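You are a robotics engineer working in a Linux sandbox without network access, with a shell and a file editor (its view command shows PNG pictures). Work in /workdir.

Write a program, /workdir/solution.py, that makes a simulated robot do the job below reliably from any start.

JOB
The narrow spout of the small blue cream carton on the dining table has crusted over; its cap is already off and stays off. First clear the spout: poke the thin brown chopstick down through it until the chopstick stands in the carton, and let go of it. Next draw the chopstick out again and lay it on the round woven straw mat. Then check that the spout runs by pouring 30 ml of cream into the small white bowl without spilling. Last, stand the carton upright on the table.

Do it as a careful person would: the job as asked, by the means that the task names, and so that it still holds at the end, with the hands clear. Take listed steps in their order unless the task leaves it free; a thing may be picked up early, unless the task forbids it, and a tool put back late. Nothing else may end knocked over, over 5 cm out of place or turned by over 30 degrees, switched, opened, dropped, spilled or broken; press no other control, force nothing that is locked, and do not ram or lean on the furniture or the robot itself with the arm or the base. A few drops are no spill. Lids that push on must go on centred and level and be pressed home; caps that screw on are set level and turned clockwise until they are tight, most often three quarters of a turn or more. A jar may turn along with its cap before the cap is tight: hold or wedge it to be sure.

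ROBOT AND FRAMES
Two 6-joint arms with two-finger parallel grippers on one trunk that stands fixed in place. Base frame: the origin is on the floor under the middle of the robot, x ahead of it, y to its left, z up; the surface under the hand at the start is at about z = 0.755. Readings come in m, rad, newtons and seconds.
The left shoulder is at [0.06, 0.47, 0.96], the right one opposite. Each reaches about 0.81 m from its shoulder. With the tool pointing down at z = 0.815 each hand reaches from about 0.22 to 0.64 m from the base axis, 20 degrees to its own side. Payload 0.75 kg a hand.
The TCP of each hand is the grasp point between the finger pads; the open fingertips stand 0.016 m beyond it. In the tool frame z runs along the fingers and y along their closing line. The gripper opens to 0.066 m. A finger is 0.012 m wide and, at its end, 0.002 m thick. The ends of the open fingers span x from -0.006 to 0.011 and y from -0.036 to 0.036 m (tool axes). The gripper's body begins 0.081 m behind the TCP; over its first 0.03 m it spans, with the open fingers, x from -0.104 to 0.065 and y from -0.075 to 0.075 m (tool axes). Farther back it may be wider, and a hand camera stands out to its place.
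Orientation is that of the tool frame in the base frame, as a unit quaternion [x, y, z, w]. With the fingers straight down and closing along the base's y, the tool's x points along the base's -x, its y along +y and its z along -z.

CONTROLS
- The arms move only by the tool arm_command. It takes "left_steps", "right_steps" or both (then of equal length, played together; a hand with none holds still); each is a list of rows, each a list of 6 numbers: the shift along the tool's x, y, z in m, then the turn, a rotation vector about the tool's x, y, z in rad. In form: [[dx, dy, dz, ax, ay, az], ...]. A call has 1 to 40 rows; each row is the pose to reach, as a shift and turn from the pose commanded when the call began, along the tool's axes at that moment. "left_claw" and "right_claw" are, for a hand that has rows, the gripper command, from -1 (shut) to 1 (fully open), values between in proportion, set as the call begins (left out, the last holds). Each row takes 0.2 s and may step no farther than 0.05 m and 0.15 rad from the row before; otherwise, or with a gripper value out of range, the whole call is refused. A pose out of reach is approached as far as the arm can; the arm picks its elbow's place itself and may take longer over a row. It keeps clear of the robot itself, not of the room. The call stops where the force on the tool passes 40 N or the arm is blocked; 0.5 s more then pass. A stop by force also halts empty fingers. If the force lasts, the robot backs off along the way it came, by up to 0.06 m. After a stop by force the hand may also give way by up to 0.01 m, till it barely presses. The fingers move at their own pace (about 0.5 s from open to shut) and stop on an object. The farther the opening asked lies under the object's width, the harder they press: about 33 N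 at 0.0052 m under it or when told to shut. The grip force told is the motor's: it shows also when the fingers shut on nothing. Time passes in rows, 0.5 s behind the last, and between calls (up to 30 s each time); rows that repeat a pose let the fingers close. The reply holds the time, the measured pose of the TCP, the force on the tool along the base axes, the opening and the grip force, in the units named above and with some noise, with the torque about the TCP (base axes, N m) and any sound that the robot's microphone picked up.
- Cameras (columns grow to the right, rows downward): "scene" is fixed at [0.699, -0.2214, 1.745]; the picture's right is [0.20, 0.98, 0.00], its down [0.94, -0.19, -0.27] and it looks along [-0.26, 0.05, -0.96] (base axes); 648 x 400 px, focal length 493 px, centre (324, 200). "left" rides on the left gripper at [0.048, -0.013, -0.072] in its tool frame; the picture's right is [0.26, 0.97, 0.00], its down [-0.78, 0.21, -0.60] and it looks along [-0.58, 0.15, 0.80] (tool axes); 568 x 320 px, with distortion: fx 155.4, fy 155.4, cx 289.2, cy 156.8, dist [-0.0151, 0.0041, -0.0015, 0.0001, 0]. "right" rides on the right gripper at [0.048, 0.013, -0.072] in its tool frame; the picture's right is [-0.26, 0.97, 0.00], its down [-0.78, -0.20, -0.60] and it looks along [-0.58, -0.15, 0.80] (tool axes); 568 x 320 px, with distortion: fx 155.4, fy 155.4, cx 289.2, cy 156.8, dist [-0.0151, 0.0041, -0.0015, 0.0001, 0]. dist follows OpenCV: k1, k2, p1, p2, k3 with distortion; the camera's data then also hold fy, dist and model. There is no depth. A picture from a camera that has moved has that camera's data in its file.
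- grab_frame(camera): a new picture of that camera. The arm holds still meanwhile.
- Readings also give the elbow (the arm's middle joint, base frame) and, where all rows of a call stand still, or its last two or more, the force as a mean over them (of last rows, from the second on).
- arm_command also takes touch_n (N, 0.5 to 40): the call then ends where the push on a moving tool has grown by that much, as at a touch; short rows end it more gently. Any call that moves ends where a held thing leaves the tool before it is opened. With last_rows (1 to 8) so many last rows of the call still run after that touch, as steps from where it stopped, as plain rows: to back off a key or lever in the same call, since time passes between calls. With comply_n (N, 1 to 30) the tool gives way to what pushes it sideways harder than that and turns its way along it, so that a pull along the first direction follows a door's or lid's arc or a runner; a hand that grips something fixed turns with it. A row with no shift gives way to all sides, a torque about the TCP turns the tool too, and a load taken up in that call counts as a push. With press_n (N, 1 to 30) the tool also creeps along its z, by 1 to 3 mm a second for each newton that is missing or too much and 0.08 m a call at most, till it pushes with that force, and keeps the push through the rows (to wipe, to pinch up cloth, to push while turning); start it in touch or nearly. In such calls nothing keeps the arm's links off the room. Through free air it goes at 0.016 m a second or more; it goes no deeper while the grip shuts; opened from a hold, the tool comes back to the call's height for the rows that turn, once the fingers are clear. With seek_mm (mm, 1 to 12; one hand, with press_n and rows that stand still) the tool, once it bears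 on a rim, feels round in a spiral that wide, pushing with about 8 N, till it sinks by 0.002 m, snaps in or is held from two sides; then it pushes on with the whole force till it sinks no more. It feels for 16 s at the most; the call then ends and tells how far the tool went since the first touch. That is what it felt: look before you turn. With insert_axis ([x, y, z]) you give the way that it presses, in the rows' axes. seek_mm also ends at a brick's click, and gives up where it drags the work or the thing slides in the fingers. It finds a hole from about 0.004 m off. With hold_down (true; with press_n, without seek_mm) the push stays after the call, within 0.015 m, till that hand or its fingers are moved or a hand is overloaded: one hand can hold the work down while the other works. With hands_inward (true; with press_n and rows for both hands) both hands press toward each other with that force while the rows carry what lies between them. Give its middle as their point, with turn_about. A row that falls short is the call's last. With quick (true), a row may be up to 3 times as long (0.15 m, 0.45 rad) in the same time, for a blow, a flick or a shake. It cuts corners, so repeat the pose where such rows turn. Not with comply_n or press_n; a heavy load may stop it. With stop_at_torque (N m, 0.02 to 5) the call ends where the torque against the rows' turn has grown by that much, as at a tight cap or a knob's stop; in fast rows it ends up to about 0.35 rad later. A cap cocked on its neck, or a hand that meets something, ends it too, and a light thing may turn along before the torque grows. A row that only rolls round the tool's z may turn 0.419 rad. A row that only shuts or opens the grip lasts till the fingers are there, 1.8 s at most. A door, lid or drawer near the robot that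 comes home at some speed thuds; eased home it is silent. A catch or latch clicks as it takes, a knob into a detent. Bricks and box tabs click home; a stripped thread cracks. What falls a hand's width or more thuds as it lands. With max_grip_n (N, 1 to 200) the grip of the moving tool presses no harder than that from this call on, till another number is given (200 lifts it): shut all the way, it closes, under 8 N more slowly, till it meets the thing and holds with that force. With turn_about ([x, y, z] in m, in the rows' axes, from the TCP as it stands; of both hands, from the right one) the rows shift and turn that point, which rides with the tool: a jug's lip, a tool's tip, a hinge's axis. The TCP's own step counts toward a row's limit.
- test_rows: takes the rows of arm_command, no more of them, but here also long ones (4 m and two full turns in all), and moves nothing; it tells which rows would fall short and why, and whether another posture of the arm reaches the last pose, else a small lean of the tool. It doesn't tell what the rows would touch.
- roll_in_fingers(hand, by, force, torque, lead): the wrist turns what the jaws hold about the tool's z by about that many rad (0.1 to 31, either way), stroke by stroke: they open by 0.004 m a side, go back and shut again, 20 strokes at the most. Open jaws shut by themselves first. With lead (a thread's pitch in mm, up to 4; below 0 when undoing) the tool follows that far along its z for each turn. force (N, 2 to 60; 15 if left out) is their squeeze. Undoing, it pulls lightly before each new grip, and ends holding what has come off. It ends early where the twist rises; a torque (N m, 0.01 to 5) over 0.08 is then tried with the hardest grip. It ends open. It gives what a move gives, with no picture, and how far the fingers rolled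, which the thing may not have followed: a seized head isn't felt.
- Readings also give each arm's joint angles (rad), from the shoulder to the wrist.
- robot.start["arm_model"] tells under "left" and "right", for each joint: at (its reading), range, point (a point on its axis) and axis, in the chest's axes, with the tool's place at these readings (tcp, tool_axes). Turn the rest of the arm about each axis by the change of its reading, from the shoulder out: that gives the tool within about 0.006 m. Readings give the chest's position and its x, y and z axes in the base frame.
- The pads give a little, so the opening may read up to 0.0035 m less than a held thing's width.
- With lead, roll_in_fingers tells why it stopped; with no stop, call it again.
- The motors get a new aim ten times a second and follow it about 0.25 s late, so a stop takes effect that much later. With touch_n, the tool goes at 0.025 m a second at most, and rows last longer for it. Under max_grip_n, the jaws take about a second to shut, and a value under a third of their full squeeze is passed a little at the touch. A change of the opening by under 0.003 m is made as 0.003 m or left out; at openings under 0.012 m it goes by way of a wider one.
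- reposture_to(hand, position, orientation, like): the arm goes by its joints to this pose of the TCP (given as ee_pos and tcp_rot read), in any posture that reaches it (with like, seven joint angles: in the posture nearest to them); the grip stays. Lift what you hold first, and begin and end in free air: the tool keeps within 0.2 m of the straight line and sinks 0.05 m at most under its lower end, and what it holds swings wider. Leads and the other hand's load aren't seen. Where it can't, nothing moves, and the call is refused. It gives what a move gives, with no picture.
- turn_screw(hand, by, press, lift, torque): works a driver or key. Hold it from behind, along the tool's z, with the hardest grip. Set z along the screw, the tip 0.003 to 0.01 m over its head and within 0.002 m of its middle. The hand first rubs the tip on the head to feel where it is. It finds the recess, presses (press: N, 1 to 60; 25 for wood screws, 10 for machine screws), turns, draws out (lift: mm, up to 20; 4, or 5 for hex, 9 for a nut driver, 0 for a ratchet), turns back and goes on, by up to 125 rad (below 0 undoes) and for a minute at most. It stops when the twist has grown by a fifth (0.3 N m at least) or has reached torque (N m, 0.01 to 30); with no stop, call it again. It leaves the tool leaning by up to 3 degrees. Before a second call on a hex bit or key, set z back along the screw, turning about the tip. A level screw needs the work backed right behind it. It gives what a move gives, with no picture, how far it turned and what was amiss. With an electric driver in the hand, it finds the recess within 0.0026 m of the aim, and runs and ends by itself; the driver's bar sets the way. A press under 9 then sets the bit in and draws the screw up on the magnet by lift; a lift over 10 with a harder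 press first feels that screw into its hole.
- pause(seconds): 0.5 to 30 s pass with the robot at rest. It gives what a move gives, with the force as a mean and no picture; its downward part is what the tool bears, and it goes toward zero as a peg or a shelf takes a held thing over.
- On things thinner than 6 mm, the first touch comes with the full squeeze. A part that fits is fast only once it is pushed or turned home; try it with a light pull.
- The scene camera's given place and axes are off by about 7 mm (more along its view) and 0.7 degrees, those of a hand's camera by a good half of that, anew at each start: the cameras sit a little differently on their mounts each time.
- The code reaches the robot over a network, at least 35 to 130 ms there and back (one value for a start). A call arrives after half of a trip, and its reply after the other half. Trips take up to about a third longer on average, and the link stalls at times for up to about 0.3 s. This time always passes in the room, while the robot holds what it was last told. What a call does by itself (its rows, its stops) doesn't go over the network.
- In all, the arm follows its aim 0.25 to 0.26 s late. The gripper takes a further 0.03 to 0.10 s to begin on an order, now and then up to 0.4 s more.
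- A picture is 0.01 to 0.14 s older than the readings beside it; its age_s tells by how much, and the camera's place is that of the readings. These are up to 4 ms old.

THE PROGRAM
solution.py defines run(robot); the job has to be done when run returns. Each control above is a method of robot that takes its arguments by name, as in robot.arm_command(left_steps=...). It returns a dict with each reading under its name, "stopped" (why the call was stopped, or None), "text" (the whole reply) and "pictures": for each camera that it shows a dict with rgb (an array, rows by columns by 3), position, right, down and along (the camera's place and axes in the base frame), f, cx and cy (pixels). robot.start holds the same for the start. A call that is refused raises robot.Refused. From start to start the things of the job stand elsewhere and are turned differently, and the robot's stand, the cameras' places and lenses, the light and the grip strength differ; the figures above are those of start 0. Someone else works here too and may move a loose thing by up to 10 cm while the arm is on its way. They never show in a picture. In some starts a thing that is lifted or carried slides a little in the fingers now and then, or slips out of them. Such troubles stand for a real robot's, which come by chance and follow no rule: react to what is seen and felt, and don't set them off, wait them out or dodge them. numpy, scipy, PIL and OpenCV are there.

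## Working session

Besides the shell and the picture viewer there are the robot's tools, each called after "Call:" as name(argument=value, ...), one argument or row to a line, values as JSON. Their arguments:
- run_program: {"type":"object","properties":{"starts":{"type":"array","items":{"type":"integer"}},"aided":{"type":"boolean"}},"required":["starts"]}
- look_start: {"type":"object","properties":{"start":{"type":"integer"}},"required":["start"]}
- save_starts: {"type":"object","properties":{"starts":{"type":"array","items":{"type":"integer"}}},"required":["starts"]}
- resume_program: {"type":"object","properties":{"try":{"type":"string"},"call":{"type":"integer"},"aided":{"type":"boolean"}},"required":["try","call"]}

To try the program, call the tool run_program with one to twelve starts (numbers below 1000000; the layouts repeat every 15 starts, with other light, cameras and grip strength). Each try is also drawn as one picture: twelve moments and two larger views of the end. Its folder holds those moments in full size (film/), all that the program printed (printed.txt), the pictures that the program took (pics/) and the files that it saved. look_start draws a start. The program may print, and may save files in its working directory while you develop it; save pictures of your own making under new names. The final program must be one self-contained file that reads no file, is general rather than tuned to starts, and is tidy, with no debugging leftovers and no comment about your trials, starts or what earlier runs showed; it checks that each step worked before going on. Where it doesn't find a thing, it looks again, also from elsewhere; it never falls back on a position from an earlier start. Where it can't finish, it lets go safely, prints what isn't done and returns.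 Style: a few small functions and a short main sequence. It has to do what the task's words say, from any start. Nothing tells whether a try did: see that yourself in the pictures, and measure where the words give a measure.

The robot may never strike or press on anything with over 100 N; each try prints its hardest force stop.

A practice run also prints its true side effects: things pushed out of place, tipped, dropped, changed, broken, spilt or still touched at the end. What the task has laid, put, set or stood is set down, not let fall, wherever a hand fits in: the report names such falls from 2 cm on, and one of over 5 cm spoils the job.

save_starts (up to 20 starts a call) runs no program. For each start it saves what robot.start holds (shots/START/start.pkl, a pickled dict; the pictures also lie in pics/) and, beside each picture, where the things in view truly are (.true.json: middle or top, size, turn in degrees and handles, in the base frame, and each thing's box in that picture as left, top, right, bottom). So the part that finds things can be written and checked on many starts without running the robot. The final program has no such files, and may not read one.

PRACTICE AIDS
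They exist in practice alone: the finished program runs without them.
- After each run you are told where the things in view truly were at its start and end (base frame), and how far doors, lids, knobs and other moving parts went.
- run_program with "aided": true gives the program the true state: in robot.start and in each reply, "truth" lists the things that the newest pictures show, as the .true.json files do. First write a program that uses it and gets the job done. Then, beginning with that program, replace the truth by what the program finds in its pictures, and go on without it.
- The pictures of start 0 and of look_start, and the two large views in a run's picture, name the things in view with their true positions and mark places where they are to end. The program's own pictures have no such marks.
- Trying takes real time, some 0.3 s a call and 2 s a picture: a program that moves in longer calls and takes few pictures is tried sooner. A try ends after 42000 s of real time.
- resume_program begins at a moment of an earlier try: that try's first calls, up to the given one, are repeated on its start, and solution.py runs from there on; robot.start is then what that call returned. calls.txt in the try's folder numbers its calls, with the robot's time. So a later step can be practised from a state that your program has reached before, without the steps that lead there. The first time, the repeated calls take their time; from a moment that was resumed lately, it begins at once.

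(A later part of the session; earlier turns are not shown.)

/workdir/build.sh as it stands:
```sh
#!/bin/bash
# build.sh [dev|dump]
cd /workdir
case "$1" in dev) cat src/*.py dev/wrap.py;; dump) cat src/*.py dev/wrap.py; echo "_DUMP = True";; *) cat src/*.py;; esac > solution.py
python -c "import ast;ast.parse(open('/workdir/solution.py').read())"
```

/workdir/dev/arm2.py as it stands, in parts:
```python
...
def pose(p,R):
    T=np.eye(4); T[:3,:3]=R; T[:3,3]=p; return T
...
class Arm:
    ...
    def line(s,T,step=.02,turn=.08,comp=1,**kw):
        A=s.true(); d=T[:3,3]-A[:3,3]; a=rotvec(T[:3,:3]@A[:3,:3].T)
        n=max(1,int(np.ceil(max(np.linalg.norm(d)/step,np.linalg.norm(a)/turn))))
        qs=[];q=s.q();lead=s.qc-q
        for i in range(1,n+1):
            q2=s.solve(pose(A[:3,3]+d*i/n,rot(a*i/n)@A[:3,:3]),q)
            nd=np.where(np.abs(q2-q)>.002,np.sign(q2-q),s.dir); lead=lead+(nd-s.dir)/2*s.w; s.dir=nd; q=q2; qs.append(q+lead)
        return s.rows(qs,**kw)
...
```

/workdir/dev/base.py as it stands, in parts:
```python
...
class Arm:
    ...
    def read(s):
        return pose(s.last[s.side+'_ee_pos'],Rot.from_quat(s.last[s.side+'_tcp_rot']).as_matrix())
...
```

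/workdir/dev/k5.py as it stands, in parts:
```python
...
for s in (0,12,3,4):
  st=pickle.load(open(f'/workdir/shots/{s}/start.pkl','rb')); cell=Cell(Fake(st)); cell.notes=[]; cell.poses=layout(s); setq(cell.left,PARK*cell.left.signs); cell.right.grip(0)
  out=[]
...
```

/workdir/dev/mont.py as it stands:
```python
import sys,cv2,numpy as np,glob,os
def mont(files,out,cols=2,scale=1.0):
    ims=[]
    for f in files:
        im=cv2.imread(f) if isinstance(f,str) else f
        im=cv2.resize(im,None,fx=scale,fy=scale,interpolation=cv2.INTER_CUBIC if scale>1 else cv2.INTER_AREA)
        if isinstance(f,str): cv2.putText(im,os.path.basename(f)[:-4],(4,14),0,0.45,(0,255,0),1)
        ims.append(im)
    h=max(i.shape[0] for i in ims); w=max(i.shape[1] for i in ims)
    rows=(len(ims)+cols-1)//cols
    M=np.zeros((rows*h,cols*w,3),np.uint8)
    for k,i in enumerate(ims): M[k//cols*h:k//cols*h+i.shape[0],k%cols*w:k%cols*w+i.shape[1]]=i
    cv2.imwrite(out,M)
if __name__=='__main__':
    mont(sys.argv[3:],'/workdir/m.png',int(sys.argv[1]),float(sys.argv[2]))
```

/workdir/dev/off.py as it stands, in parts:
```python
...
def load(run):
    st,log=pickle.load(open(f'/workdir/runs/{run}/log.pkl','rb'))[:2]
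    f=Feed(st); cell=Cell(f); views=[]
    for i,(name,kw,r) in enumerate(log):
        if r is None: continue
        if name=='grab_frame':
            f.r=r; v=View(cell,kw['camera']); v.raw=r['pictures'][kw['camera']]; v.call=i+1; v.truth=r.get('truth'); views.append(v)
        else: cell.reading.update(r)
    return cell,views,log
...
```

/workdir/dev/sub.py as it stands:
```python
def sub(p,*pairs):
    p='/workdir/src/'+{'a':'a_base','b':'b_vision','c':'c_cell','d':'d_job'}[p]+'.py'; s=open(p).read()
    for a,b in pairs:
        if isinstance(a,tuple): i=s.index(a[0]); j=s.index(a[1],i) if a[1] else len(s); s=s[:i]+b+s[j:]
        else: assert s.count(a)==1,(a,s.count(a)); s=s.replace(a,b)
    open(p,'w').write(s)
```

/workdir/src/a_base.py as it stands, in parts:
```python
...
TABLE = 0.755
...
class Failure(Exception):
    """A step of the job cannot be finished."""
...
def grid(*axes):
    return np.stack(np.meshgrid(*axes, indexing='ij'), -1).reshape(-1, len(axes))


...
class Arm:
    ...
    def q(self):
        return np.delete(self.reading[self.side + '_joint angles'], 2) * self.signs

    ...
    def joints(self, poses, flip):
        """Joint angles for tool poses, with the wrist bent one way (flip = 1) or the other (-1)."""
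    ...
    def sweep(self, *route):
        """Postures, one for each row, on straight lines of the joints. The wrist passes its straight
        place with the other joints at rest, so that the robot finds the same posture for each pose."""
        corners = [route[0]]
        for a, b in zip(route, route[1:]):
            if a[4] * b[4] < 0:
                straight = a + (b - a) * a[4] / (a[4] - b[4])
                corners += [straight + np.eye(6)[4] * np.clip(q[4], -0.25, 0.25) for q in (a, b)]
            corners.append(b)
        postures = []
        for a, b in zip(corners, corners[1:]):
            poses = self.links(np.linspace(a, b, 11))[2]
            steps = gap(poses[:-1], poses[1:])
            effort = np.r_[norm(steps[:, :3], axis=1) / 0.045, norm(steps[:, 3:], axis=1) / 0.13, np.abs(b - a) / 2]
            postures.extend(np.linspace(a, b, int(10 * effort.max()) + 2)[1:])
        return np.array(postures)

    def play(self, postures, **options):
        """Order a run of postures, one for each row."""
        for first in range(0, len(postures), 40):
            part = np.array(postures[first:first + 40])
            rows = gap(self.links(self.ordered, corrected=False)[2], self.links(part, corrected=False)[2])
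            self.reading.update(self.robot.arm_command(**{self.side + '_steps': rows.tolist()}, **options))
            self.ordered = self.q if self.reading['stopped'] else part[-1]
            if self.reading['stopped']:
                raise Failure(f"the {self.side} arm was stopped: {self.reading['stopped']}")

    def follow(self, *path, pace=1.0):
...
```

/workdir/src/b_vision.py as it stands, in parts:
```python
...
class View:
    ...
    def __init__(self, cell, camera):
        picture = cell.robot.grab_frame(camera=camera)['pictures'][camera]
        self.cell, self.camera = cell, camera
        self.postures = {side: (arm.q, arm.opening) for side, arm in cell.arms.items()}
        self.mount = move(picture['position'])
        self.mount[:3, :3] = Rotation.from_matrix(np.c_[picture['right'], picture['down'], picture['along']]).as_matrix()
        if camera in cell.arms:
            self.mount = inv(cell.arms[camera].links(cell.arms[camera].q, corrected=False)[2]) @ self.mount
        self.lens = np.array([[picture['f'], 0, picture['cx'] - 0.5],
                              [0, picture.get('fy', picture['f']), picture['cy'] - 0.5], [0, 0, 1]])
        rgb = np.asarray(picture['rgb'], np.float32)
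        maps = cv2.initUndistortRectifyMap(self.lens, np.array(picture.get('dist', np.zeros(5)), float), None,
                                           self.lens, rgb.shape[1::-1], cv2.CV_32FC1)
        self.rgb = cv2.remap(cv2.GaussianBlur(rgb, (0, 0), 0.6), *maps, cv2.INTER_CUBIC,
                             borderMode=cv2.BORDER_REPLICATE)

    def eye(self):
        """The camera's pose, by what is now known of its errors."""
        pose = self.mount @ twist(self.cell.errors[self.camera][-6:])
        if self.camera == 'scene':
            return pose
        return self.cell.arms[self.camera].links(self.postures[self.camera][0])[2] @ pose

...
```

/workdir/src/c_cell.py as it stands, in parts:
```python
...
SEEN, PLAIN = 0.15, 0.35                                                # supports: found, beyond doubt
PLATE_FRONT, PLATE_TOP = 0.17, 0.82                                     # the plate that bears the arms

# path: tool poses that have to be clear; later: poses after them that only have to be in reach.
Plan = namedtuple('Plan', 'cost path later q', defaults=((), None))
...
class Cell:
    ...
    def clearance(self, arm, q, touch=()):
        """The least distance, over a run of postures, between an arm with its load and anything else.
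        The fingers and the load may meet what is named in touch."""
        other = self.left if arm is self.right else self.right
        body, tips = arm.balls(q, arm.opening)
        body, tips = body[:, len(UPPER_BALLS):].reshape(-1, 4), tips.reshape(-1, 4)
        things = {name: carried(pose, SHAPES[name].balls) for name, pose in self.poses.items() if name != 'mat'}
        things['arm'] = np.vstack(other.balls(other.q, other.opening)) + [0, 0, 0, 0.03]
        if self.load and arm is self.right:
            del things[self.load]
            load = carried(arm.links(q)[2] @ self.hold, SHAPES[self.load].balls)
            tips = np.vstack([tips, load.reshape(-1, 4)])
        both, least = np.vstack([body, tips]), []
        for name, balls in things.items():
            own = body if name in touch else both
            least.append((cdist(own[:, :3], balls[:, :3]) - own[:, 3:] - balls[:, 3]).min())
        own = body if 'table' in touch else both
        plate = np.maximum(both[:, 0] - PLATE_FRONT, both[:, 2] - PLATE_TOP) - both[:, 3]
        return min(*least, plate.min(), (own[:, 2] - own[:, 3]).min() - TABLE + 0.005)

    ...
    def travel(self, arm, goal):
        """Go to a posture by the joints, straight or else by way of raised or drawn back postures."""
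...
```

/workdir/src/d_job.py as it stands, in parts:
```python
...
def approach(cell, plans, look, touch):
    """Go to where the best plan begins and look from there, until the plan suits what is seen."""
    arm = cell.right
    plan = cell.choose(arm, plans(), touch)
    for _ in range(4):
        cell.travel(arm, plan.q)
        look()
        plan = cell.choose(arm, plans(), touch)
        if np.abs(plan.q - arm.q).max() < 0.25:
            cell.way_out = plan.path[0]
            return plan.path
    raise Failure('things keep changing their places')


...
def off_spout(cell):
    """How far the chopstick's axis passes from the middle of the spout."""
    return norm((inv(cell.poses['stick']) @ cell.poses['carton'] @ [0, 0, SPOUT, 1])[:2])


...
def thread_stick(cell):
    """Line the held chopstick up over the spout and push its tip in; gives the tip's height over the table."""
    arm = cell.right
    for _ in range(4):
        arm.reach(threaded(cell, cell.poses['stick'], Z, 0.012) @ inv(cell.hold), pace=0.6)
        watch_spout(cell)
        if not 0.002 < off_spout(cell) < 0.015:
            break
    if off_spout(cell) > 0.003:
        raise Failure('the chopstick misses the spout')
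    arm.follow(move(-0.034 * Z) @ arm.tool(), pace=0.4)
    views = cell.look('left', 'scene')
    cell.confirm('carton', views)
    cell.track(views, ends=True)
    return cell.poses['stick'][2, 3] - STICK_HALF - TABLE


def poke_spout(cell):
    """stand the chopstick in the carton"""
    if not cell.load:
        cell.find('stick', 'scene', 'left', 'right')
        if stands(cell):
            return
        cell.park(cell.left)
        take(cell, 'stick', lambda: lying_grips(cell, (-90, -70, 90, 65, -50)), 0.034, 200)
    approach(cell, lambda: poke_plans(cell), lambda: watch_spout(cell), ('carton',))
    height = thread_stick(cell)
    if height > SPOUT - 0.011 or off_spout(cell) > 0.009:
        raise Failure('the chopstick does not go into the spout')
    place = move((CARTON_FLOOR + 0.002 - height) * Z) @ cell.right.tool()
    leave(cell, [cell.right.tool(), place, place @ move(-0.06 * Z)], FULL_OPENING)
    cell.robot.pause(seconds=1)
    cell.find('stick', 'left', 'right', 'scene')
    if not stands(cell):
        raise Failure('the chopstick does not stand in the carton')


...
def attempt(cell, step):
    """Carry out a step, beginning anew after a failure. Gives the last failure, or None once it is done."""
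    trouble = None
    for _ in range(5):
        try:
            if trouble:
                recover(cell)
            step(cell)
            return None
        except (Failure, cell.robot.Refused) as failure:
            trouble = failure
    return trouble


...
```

Call:
run_program(
  starts=[3],
)

```text
start 3: the program ran to its end; ended at 280 s after 244 calls; force stops 0; side effects: none; picture: runs/020_start3/film.png
truly, at the start (base frame, m): chopstick middle [0.426, -0.323, 0.758], turned 159.0 degrees; woven place mat middle [0.524, 0.1, 0.757], turned 72.0 degrees; heavy cream carton middle [0.405, -0.111, 0.821], turned -177.0 degrees; ramekin middle [0.612, -0.315, 0.776], turned -8.0 degrees; dining table top [0.55, -0.15, 0.755], turned 90.0 degrees; lid middle [0.5, -0.42, 0.76], turned 90.0 degrees
truly, at the end (base frame, m): chopstick middle [0.426, -0.323, 0.758], turned 159.0 degrees; woven place mat middle [0.524, 0.1, 0.757], turned 72.0 degrees; heavy cream carton middle [0.405, -0.111, 0.821], turned -177.0 degrees; ramekin middle [0.612, -0.315, 0.776], turned -8.0 degrees; dining table top [0.55, -0.15, 0.755], turned 90.0 degrees
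every row is in reach
every row is in reach
every row is in reach
every row is in reach
0 [-0.01 -0.   -0.    0.02  0.01 -0.01] 2.0 []
1 [-0.    0.02  0.    0.03 -0.   -0.02] 2.0 []
2 [-0.01  0.02  0.01 -0.01  0.01  0.01] 2.0 []
3 [-0.02  0.01  0.    0.01 -0.02  0.01] 2.0 []
4 [-0.   -0.01 -0.    0.01 -0.   -0.  ] 2.1 []
5 [-0.   -0.01  0.   -0.   -0.01  0.01] 2.1 []
6 [-0.01  0.01  0.   -0.01  0.01  0.02] 2.0 []
7 [-0.01  0.01  0.01  0.02 -0.01 -0.01] 2.0 []
8 [-0.   -0.01 -0.   -0.01  0.01  0.01] 2.0 []
9 [-0.01  0.02 -0.01  0.01 -0.01 -0.  ] 2.1 []
10 [-0.   -0.    0.   -0.    0.01  0.01] 2.0 []
11 [-0.   -0.   -0.    0.03 -0.01 -0.01] 2.0 []
12 [-0.02  0.01  0.   -0.    0.02  0.03] 2.2 []
13 [-0.01 -0.01  0.    0.02 -0.01 -0.01] 2.0 []
14 [-0.01 -0.01  0.    0.    0.01  0.01] 2.0 []
15 [-0.   -0.01 -0.    0.02 -0.   -0.02] 2.0 []
16 [-0.01  0.02  0.   -0.    0.    0.01] 2.0 []
17 [-0.01 -0.01  0.01  0.01 -0.01  0.  ] 2.0 []
18 [-0.01  0.01  0.    0.04  0.01 -0.03] 2.0 []
19 [-0.02  0.01 -0.    0.05 -0.02 -0.03] 2.0 []
20 [-0.01 -0.01 -0.   -0.01  0.02  0.02] 1.9 []
21 [-0.   -0.   -0.    0.03 -0.01 -0.03] 2.0 []
22 [-0.02  0.    0.01  0.01  0.01  0.01] 2.2 []
23 [-0.01 -0.01 -0.    0.02  0.01 -0.01] 2.0 []
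24 [-0.01 -0.01 -0.   -0.02  0.01  0.02] 2.0 []
25 [-0.01 -0.    0.01  0.01 -0.01  0.01] 2.0 []
26 [-0.   -0.01 -0.    0.02  0.01 -0.01] 2.0 []
27 [-0.   -0.01  0.    0.02 -0.01 -0.02] 2.0 []
28 [-0.01  0.02  0.01  0.04  0.01 -0.03] 2.2 []
29 [-0.    0.02 -0.    0.02 -0.01 -0.02] 2.0 []
30 [ 0.   -0.01  0.01 -0.    0.01  0.01] 2.0 []
31 [-0.01  0.01  0.    0.02 -0.01 -0.01] 2.0 []
32 [-0.   -0.   -0.01  0.01  0.01 -0.  ] 2.3 []
33 [-0.    0.02 -0.   -0.   -0.01  0.01] 2.2 []
34 [-0.    0.02  0.   -0.03  0.01  0.03] 2.0 []
35 [-0.02  0.    0.01  0.    0.    0.01] 2.0 []
36 [-0.01 -0.01 -0.    0.02  0.01 -0.01] 2.0 []
37 [-0.   -0.   -0.01 -0.01 -0.    0.01] 2.0 []
38 [-0.    0.02 -0.01  0.01  0.01 -0.  ] 2.0 []
39 [-0.01  0.02 -0.   -0.01 -0.02  0.02] 2.1 []
a [("['every row is in reach']", 40)]
b [("['every row is in reach']", 39), ('["right hand would fall short: row 4 (row 4: the arm can\'t take that pose from this posture; short by 0.026 m and 0.122 ', 1)]
c [("['every row is in reach']", 40)]
d [("['every row is in reach']", 39), ('["right hand would fall short: row 3 (row 3: the arm can\'t take that pose from this posture; short by 0.018 m and 0.087 ', 1)]
```

```bash
cd /workdir && export OMP_NUM_THREADS=1 OPENBLAS_NUM_THREADS=1
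cat > dev/v2.py <<'E'
from off import *
ims=[]
for s in range(15):
    st=pickle.load(open(f'/workdir/shots/{s}/start.pkl','rb')); p=st['pictures']['scene']
    xs,ys=np.arange(1.15,.25,-.0035),np.arange(.5,-.7,-.0035)
    P=grid(xs,ys,[TABLE])-p['position']; R=np.c_[p['right'],p['down'],p['along']]; c=P@R
    u=(p['f']*c[:,0]/c[:,2]+p['cx']).reshape(len(xs),-1).astype('f'); v=(p['f']*c[:,1]/c[:,2]+p['cy']).reshape(len(xs),-1).astype('f')
    im=cv2.remap(np.asarray(p['rgb'])[:,:,::-1].copy(),u,v,cv2.INTER_LINEAR)
    for x in(.7,.8): cv2.line(im,(0,int((1.15-x)/.0035)),(400,int((1.15-x)/.0035)),(0,255,255),1)
    for y in(0,-.3): cv2.line(im,(int((.5-y)/.0035),0),(int((.5-y)/.0035),300),(255,255,0),1)
    cv2.putText(im,f'{s} cam {np.round(p["position"],2)}',(4,14),0,.45,(255,255,255),1); ims.append(im)
mont(ims,'/workdir/m.png',4)
E
cd dev && python v2.py
```

```text
(no output)
```

View /workdir/m.png

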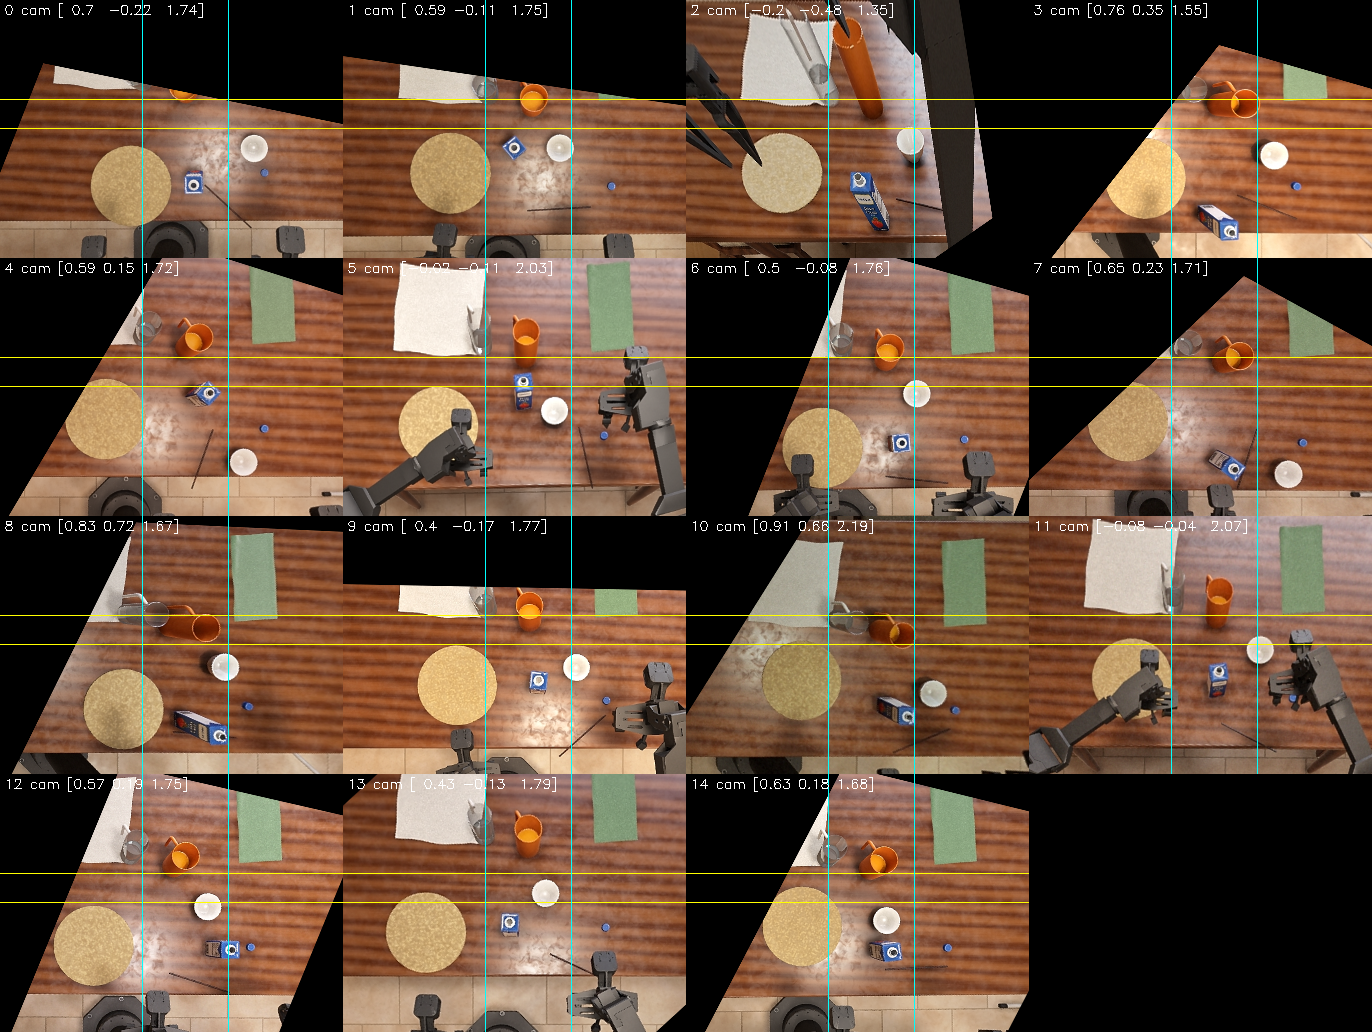

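View /workdir/runs/019_start1/film.png

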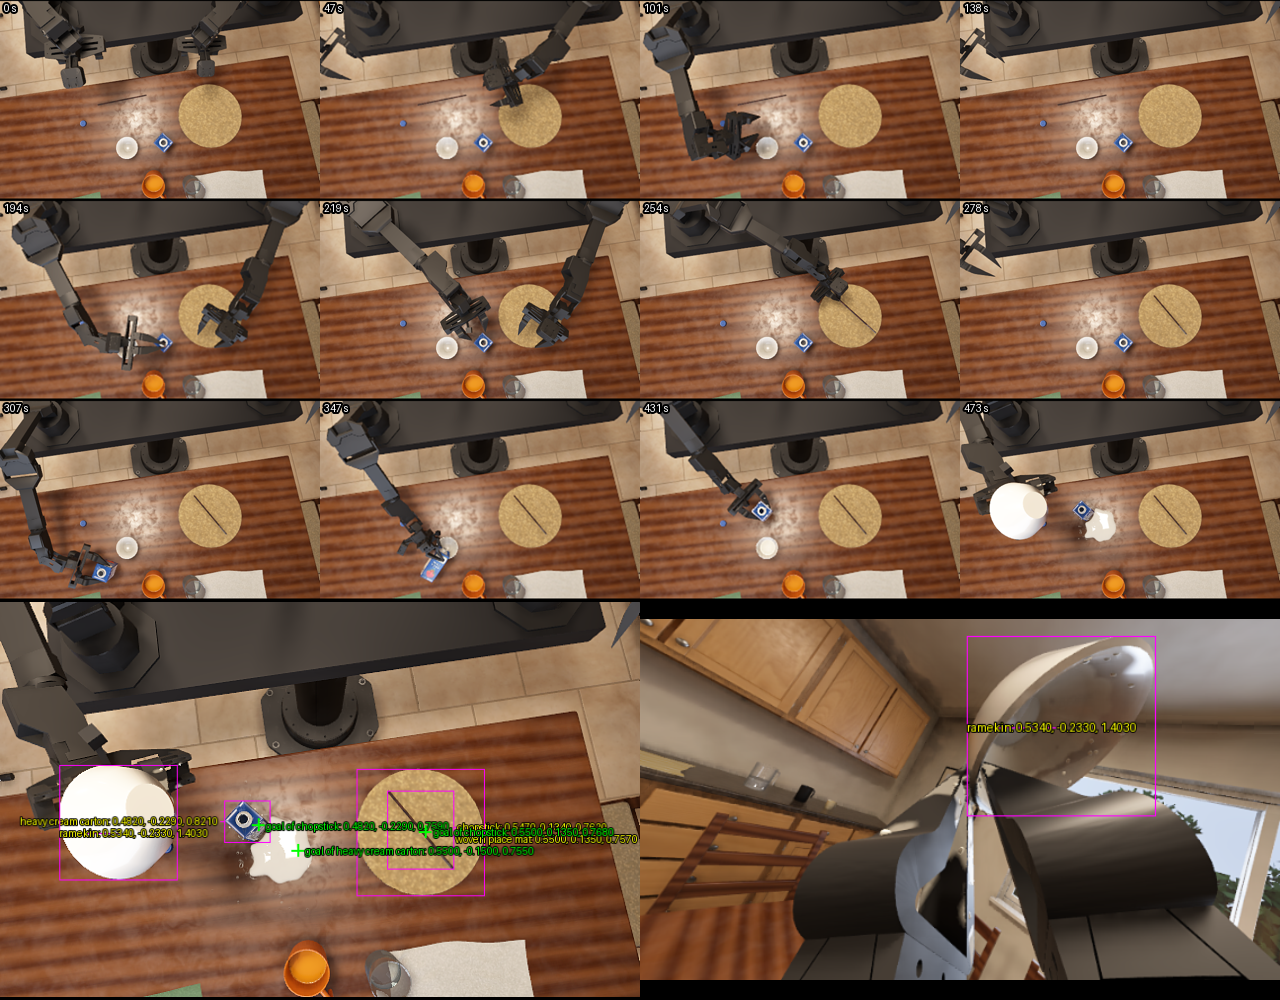

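```bash
cd /workdir && export OMP_NUM_THREADS=1 OPENBLAS_NUM_THREADS=1; cat > dev/e1.py <<'E'
exec(open('/workdir/dev/sub.py').read())
sub('a',
('''        """Postures, one for each row, on straight lines of the joints. The wrist passes its straight
        place with the other joints at rest, so that the robot finds the same posture for each pose."""''',
'''        """Postures, one for each row, on straight lines of the joints. The wrist steps over its straight
        place with the other joints at rest, so that the robot finds the same posture for each pose."""'''),
("corners += [straight + np.eye(6)[4] * np.clip(q[4], -0.25, 0.25) for q in (a, b)]",
 "corners += [straight + np.eye(6)[4] * np.sign(a[4]) * bend for bend in (0.19, 0.064, -0.064, -0.19)]"),
('''            self.ordered = self.q if self.reading['stopped'] else part[-1]
            if self.reading['stopped']:
                raise Failure(f"the {self.side} arm was stopped: {self.reading['stopped']}")
''','''            self.ordered = part[-1]
            if self.reading['stopped'] or 'out of reach' in self.reading['text'] or norm(self.q - part[-1]) > 0.6:
                self.ordered = self.q
                raise Failure(f"the {self.side} arm did not arrive: {self.reading['stopped'] or 'out of reach'}")
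'''))
sub('c',
("# the plate that bears the arms\n", "# the plate that bears the arms\nFAR_SIDE = grid([0.8], [-0.16, -0.08, 0], [0.78, 0.82, 0.86], [0.055])  # kept clear: the jugs' part of the table\n"),
("        if self.load and arm is self.right:\n            del", "        things['jugs'] = FAR_SIDE\n        if self.load and arm is self.right:\n            del"))
sub('d',
("if not 0.002 < off_spout(cell) < 0.015:", "if not 0.0025 < off_spout(cell) < 0.015:"),
("if off_spout(cell) > 0.003:", "if off_spout(cell) > 0.0035:"),
("off_spout(cell) > 0.009:", "off_spout(cell) > 0.012:"),
("    for _ in range(4):\n        cell.travel(arm, plan.q)", "    for _ in range(5):\n        cell.travel(arm, plan.q)"))
E
python dev/e1.py && cat dev/kin.py && cat dev/k3.py
```

```text
# kinematic dry run of the whole job with true vision
exec(open('/workdir/dev/off.py').read())
import traceback
ST=pickle.load(open('/workdir/shots/0/start.pkl','rb'))
class Ref(Exception): pass
class Fake:
    Refused=Ref
    def __init__(s,st): s.start=st; s.r=dict(st); s.t=0; s.n=0
    def pause(s,seconds): s.t+=seconds; return s.r
def setq(arm,q):
    arm.robot.r={**arm.robot.r,arm.side+'_joint angles':np.insert(q*arm.signs,2,0),'stopped':None}; arm.reading.update(arm.robot.r); arm.ordered=arm.q
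def jump(self,q): self.robot.t+=2; self.robot.n+=1; setq(self,q)
def play(self,P,**o):
    P=np.array(P); self.robot.t+=.5+.2*len(P); self.robot.n+=1
    rows=gap(self.links(np.vstack([self.ordered,P[:-1]]))[2],self.links(P)[2]); assert norm(rows[:,:3],axis=1).max()<.05 and norm(rows[:,3:],axis=1).max()<.15
    setq(self,P[-1])
def grip(self,opening,newtons=200):
    w=opening if opening else (.054 if newtons<100 else .004)
    self.robot.r={**self.robot.r,self.side+'_gripper_width':w}; self.reading.update(self.robot.r)
Arm.play=play; Arm.grip=grip; FRICTION=FRICTION*0
def look(self,*c,wait=0): self.feel(); self.robot.n+=len(c); return [None]*len(c)
Cell.settle=lambda *a,**k:(0,None); Cell.look=look; Cell.locate=lambda *a,**k:True; Cell.track=lambda *a,**k:True
def gauge(cell,wait):
    cell.feel(); cell.most=max(getattr(cell,'most',0),np.arccos(cell.poses['carton'][2,2])); return max(0,(cell.most-radians(86))*480)
_choose=Cell.choose; VERB=0
def choose(self,arm,plans,*a,**k):
    t=time.time(); p=_choose(self,arm,plans,*a,**k); self.notes.append((arm.side[0],p.cost,time.time()-t))
    if VERB: print('   ',arm.side,'cost %.2f'%p.cost,p.q,'%.1fs'%(time.time()-t))
    return p
Cell.choose=choose
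def one(s,P=None,steps=(poke_spout,lay_stick,pour_cream,stand_carton)):
    st=pickle.load(open(f'/workdir/shots/{s}/start.pkl','rb')); f=Fake(st); cell=Cell(f); cell.notes=[]; cell.tilt=DRY_TILT
    cell.calibrate=lambda v:cell.poses.update(P or layout(s)); t=time.time(); step=find_things
    try:
        step(cell)
        for step in steps:
            if VERB: print(step.__name__)
            step(cell)
        res='ok'
    except Failure as e:
        res=f'FAIL {step.__name__} {[x.name for x in traceback.extract_tb(e.__traceback__)][2:-1]} {e}'
    return res,'t %.0f n %d cpu %.1f'%(f.t,f.n,time.time()-t),' '.join('%s%.2f'%n[:2] for n in cell.notes)
if __name__=='__main__':
    VERB=len(sys.argv)>1
    for s in (map(int,sys.argv[1:]) if VERB else range(15)): print(s,*one(s))
exec(open('/workdir/dev/kin.py').read().split("if __name__")[0])
from collections import Counter
rng=np.random.default_rng(int(sys.argv[2]) if len(sys.argv)>2 else 0); C=Counter()
def valid(P,n):
    p=P[n][:3,3]; x0=.36 if n!='stick' else .37
    if n=='stick':
        e=p+np.outer([-.11,.11],P[n][:3,2])
        if e[:,0].min()<.36 or e[:,0].max()>.75: return False
    r={'carton':.04,'bowl':.045,'mat':.14,'stick':0}[n]
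    if not (.36+r*.8<p[0]<.76-r*.8): return False
    B=lambda k: carried(P[k],SHAPES[k].balls) if k!='mat' else np.array([[*P[k][:3,3],.14]])
    for k in P:
        if k!=n:
            a,b=B(n),B(k)
            if (cdist(a[:,:2],b[:,:2])-a[:,3:]-b[:,3]).min()<.003: return False
    return True
for it in range(int(sys.argv[1])):
    s=it%15; n=('stick','carton','bowl','mat')[(it//15)%4]
    for _ in range(200):
        P=layout(s); a=rng.uniform(0,2*pi); d=rng.uniform(.03,.1); c=P[n][:3,3].copy()
        P[n]=move(c+d*np.r_[np.cos(a),np.sin(a),0])@turn(Z,rng.uniform(-.5,.5))@move(-c)@P[n]
        if valid(P,n): break
    else: continue
    p=P[n][:2,3].copy(); r=one(s,P); C[n,r[0][:4]]+=1
    if r[0]!='ok': print(s,n,p,'d %.2f'%norm(p-[.06,-.47]),r[0],r[2])
print(C)
```

```bash
cd /workdir && export OMP_NUM_THREADS=1 OPENBLAS_NUM_THREADS=1; (timeout 560 python dev/kin.py > /tmp/kin.txt 2>&1 &) ; timeout 560 python dev/k3.py 45 3; cat /tmp/kin.txt
```

```text
1 carton [ 0.72 -0.08] d 0.76 FAIL pour_cream ['take', 'approach', 'choose'] the right arm has no room for its next move r0.00 r0.00 r0.15 l0.22 l0.71 r0.15 l0.22 l0.71 r0.37 r0.37 r0.02 r0.02
4 carton [ 0.64 -0.15] d 0.67 FAIL pour_cream ['take', 'approach', 'choose'] the right arm has no room for its next move r0.00 r0.00 r0.02 l0.22 l0.58 r0.02 l0.22 l0.58 r0.03 r0.03 r0.00 r0.00
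Counter({('stick', 'ok'): 15, ('bowl', 'ok'): 15, ('carton', 'ok'): 13, ('carton', 'FAIL'): 2})
0 ok t 258 n 171 cpu 2.1 r0.00 r0.00 r0.02 l0.16 l0.30 r0.02 l0.18 l0.30 r0.03 r0.03 r0.00 r0.00 r0.05 r0.05 r0.10 r0.05 r0.05 r0.08 r0.00
1 ok t 237 n 166 cpu 2.0 r0.00 r0.00 r0.02 l0.00 l0.43 r0.02 l0.00 l0.43 r0.03 r0.03 r0.00 r0.00 r0.10 r0.10 r0.30 r0.10 r0.15 r0.00
2 ok t 261 n 166 cpu 2.1 r0.00 r0.00 r0.02 l0.00 l0.00 r0.02 l0.00 l0.00 r0.03 r0.03 r0.04 r0.04 r0.10 r0.10 r0.30 r0.10 r0.15 r0.00
3 ok t 260 n 166 cpu 2.0 r0.00 r0.00 r0.02 l0.00 l0.00 r0.02 l0.00 l0.00 r0.03 r0.03 r0.00 r0.00 r0.05 r0.05 r0.07 r0.05 r0.07 r0.00
4 ok t 244 n 166 cpu 2.1 r0.00 r0.00 r0.02 l0.38 l0.71 r0.02 l0.38 l0.71 r0.03 r0.03 r0.00 r0.00 r0.10 r0.10 r0.10 r0.10 r0.00 r0.00
5 ok t 242 n 166 cpu 2.0 r0.00 r0.00 r0.15 l0.23 l0.48 r0.15 l0.18 l0.48 r0.03 r0.03 r0.00 r0.00 r0.05 r0.05 r0.25 r0.05 r0.15 r0.00
6 ok t 249 n 166 cpu 1.9 r0.00 r0.00 r0.02 l0.30 l0.34 r0.02 l0.30 l0.34 r0.03 r0.03 r0.00 r0.00 r0.05 r0.05 r0.05 r0.05 r0.00 r0.00
7 ok t 258 n 166 cpu 2.1 r0.00 r0.00 r0.02 l0.00 l0.00 r0.02 l0.00 l0.00 r0.03 r0.03 r0.25 r0.25 r0.07 r0.07 r0.28 r0.07 r0.15 r0.00
8 ok t 262 n 166 cpu 1.9 r0.00 r0.00 r0.02 l0.00 l0.00 r0.02 l0.00 l0.00 r0.03 r0.03 r0.00 r0.00 r0.05 r0.05 r0.05 r0.05 r0.03 r0.00
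9 ok t 240 n 166 cpu 1.9 r0.00 r0.00 r0.02 l0.18 l0.35 r0.02 l0.18 l0.35 r0.03 r0.03 r0.00 r0.00 r0.05 r0.05 r0.25 r0.05 r0.12 r0.00
10 ok t 245 n 166 cpu 2.0 r0.00 r0.00 r0.02 l0.23 l0.23 r0.02 l0.23 l0.23 r0.03 r0.03 r0.00 r0.00 r0.05 r0.05 r0.25 r0.05 r0.15 r0.00
11 ok t 252 n 166 cpu 1.9 r0.00 r0.00 r0.02 l0.00 l0.20 r0.02 l0.00 l0.20 r0.03 r0.03 r0.04 r0.04 r0.05 r0.05 r0.25 r0.05 r0.08 r0.00
12 ok t 245 n 166 cpu 2.1 r0.00 r0.00 r0.02 l0.39 l0.51 r0.02 l0.39 l0.51 r0.03 r0.03 r0.04 r0.04 r0.11 r0.11 r0.08 r0.11 r0.02 r0.00
13 ok t 251 n 166 cpu 2.2 r0.00 r0.00 r0.02 l0.00 l0.25 r0.02 l0.00 l0.25 r0.10 r0.10 r0.26 r0.26 r0.11 r0.11 r0.31 r0.11 r0.15 r0.00
14 ok t 254 n 166 cpu 2.0 r0.00 r0.00 r0.02 l0.16 l0.34 r0.02 l0.18 l0.34 r0.03 r0.03 r0.02 r0.02 r0.05 r0.05 r0.25 r0.05 r0.05 r0.00
```

```bash
cd /workdir && ./build.sh dump
```

```text
(no output)
```

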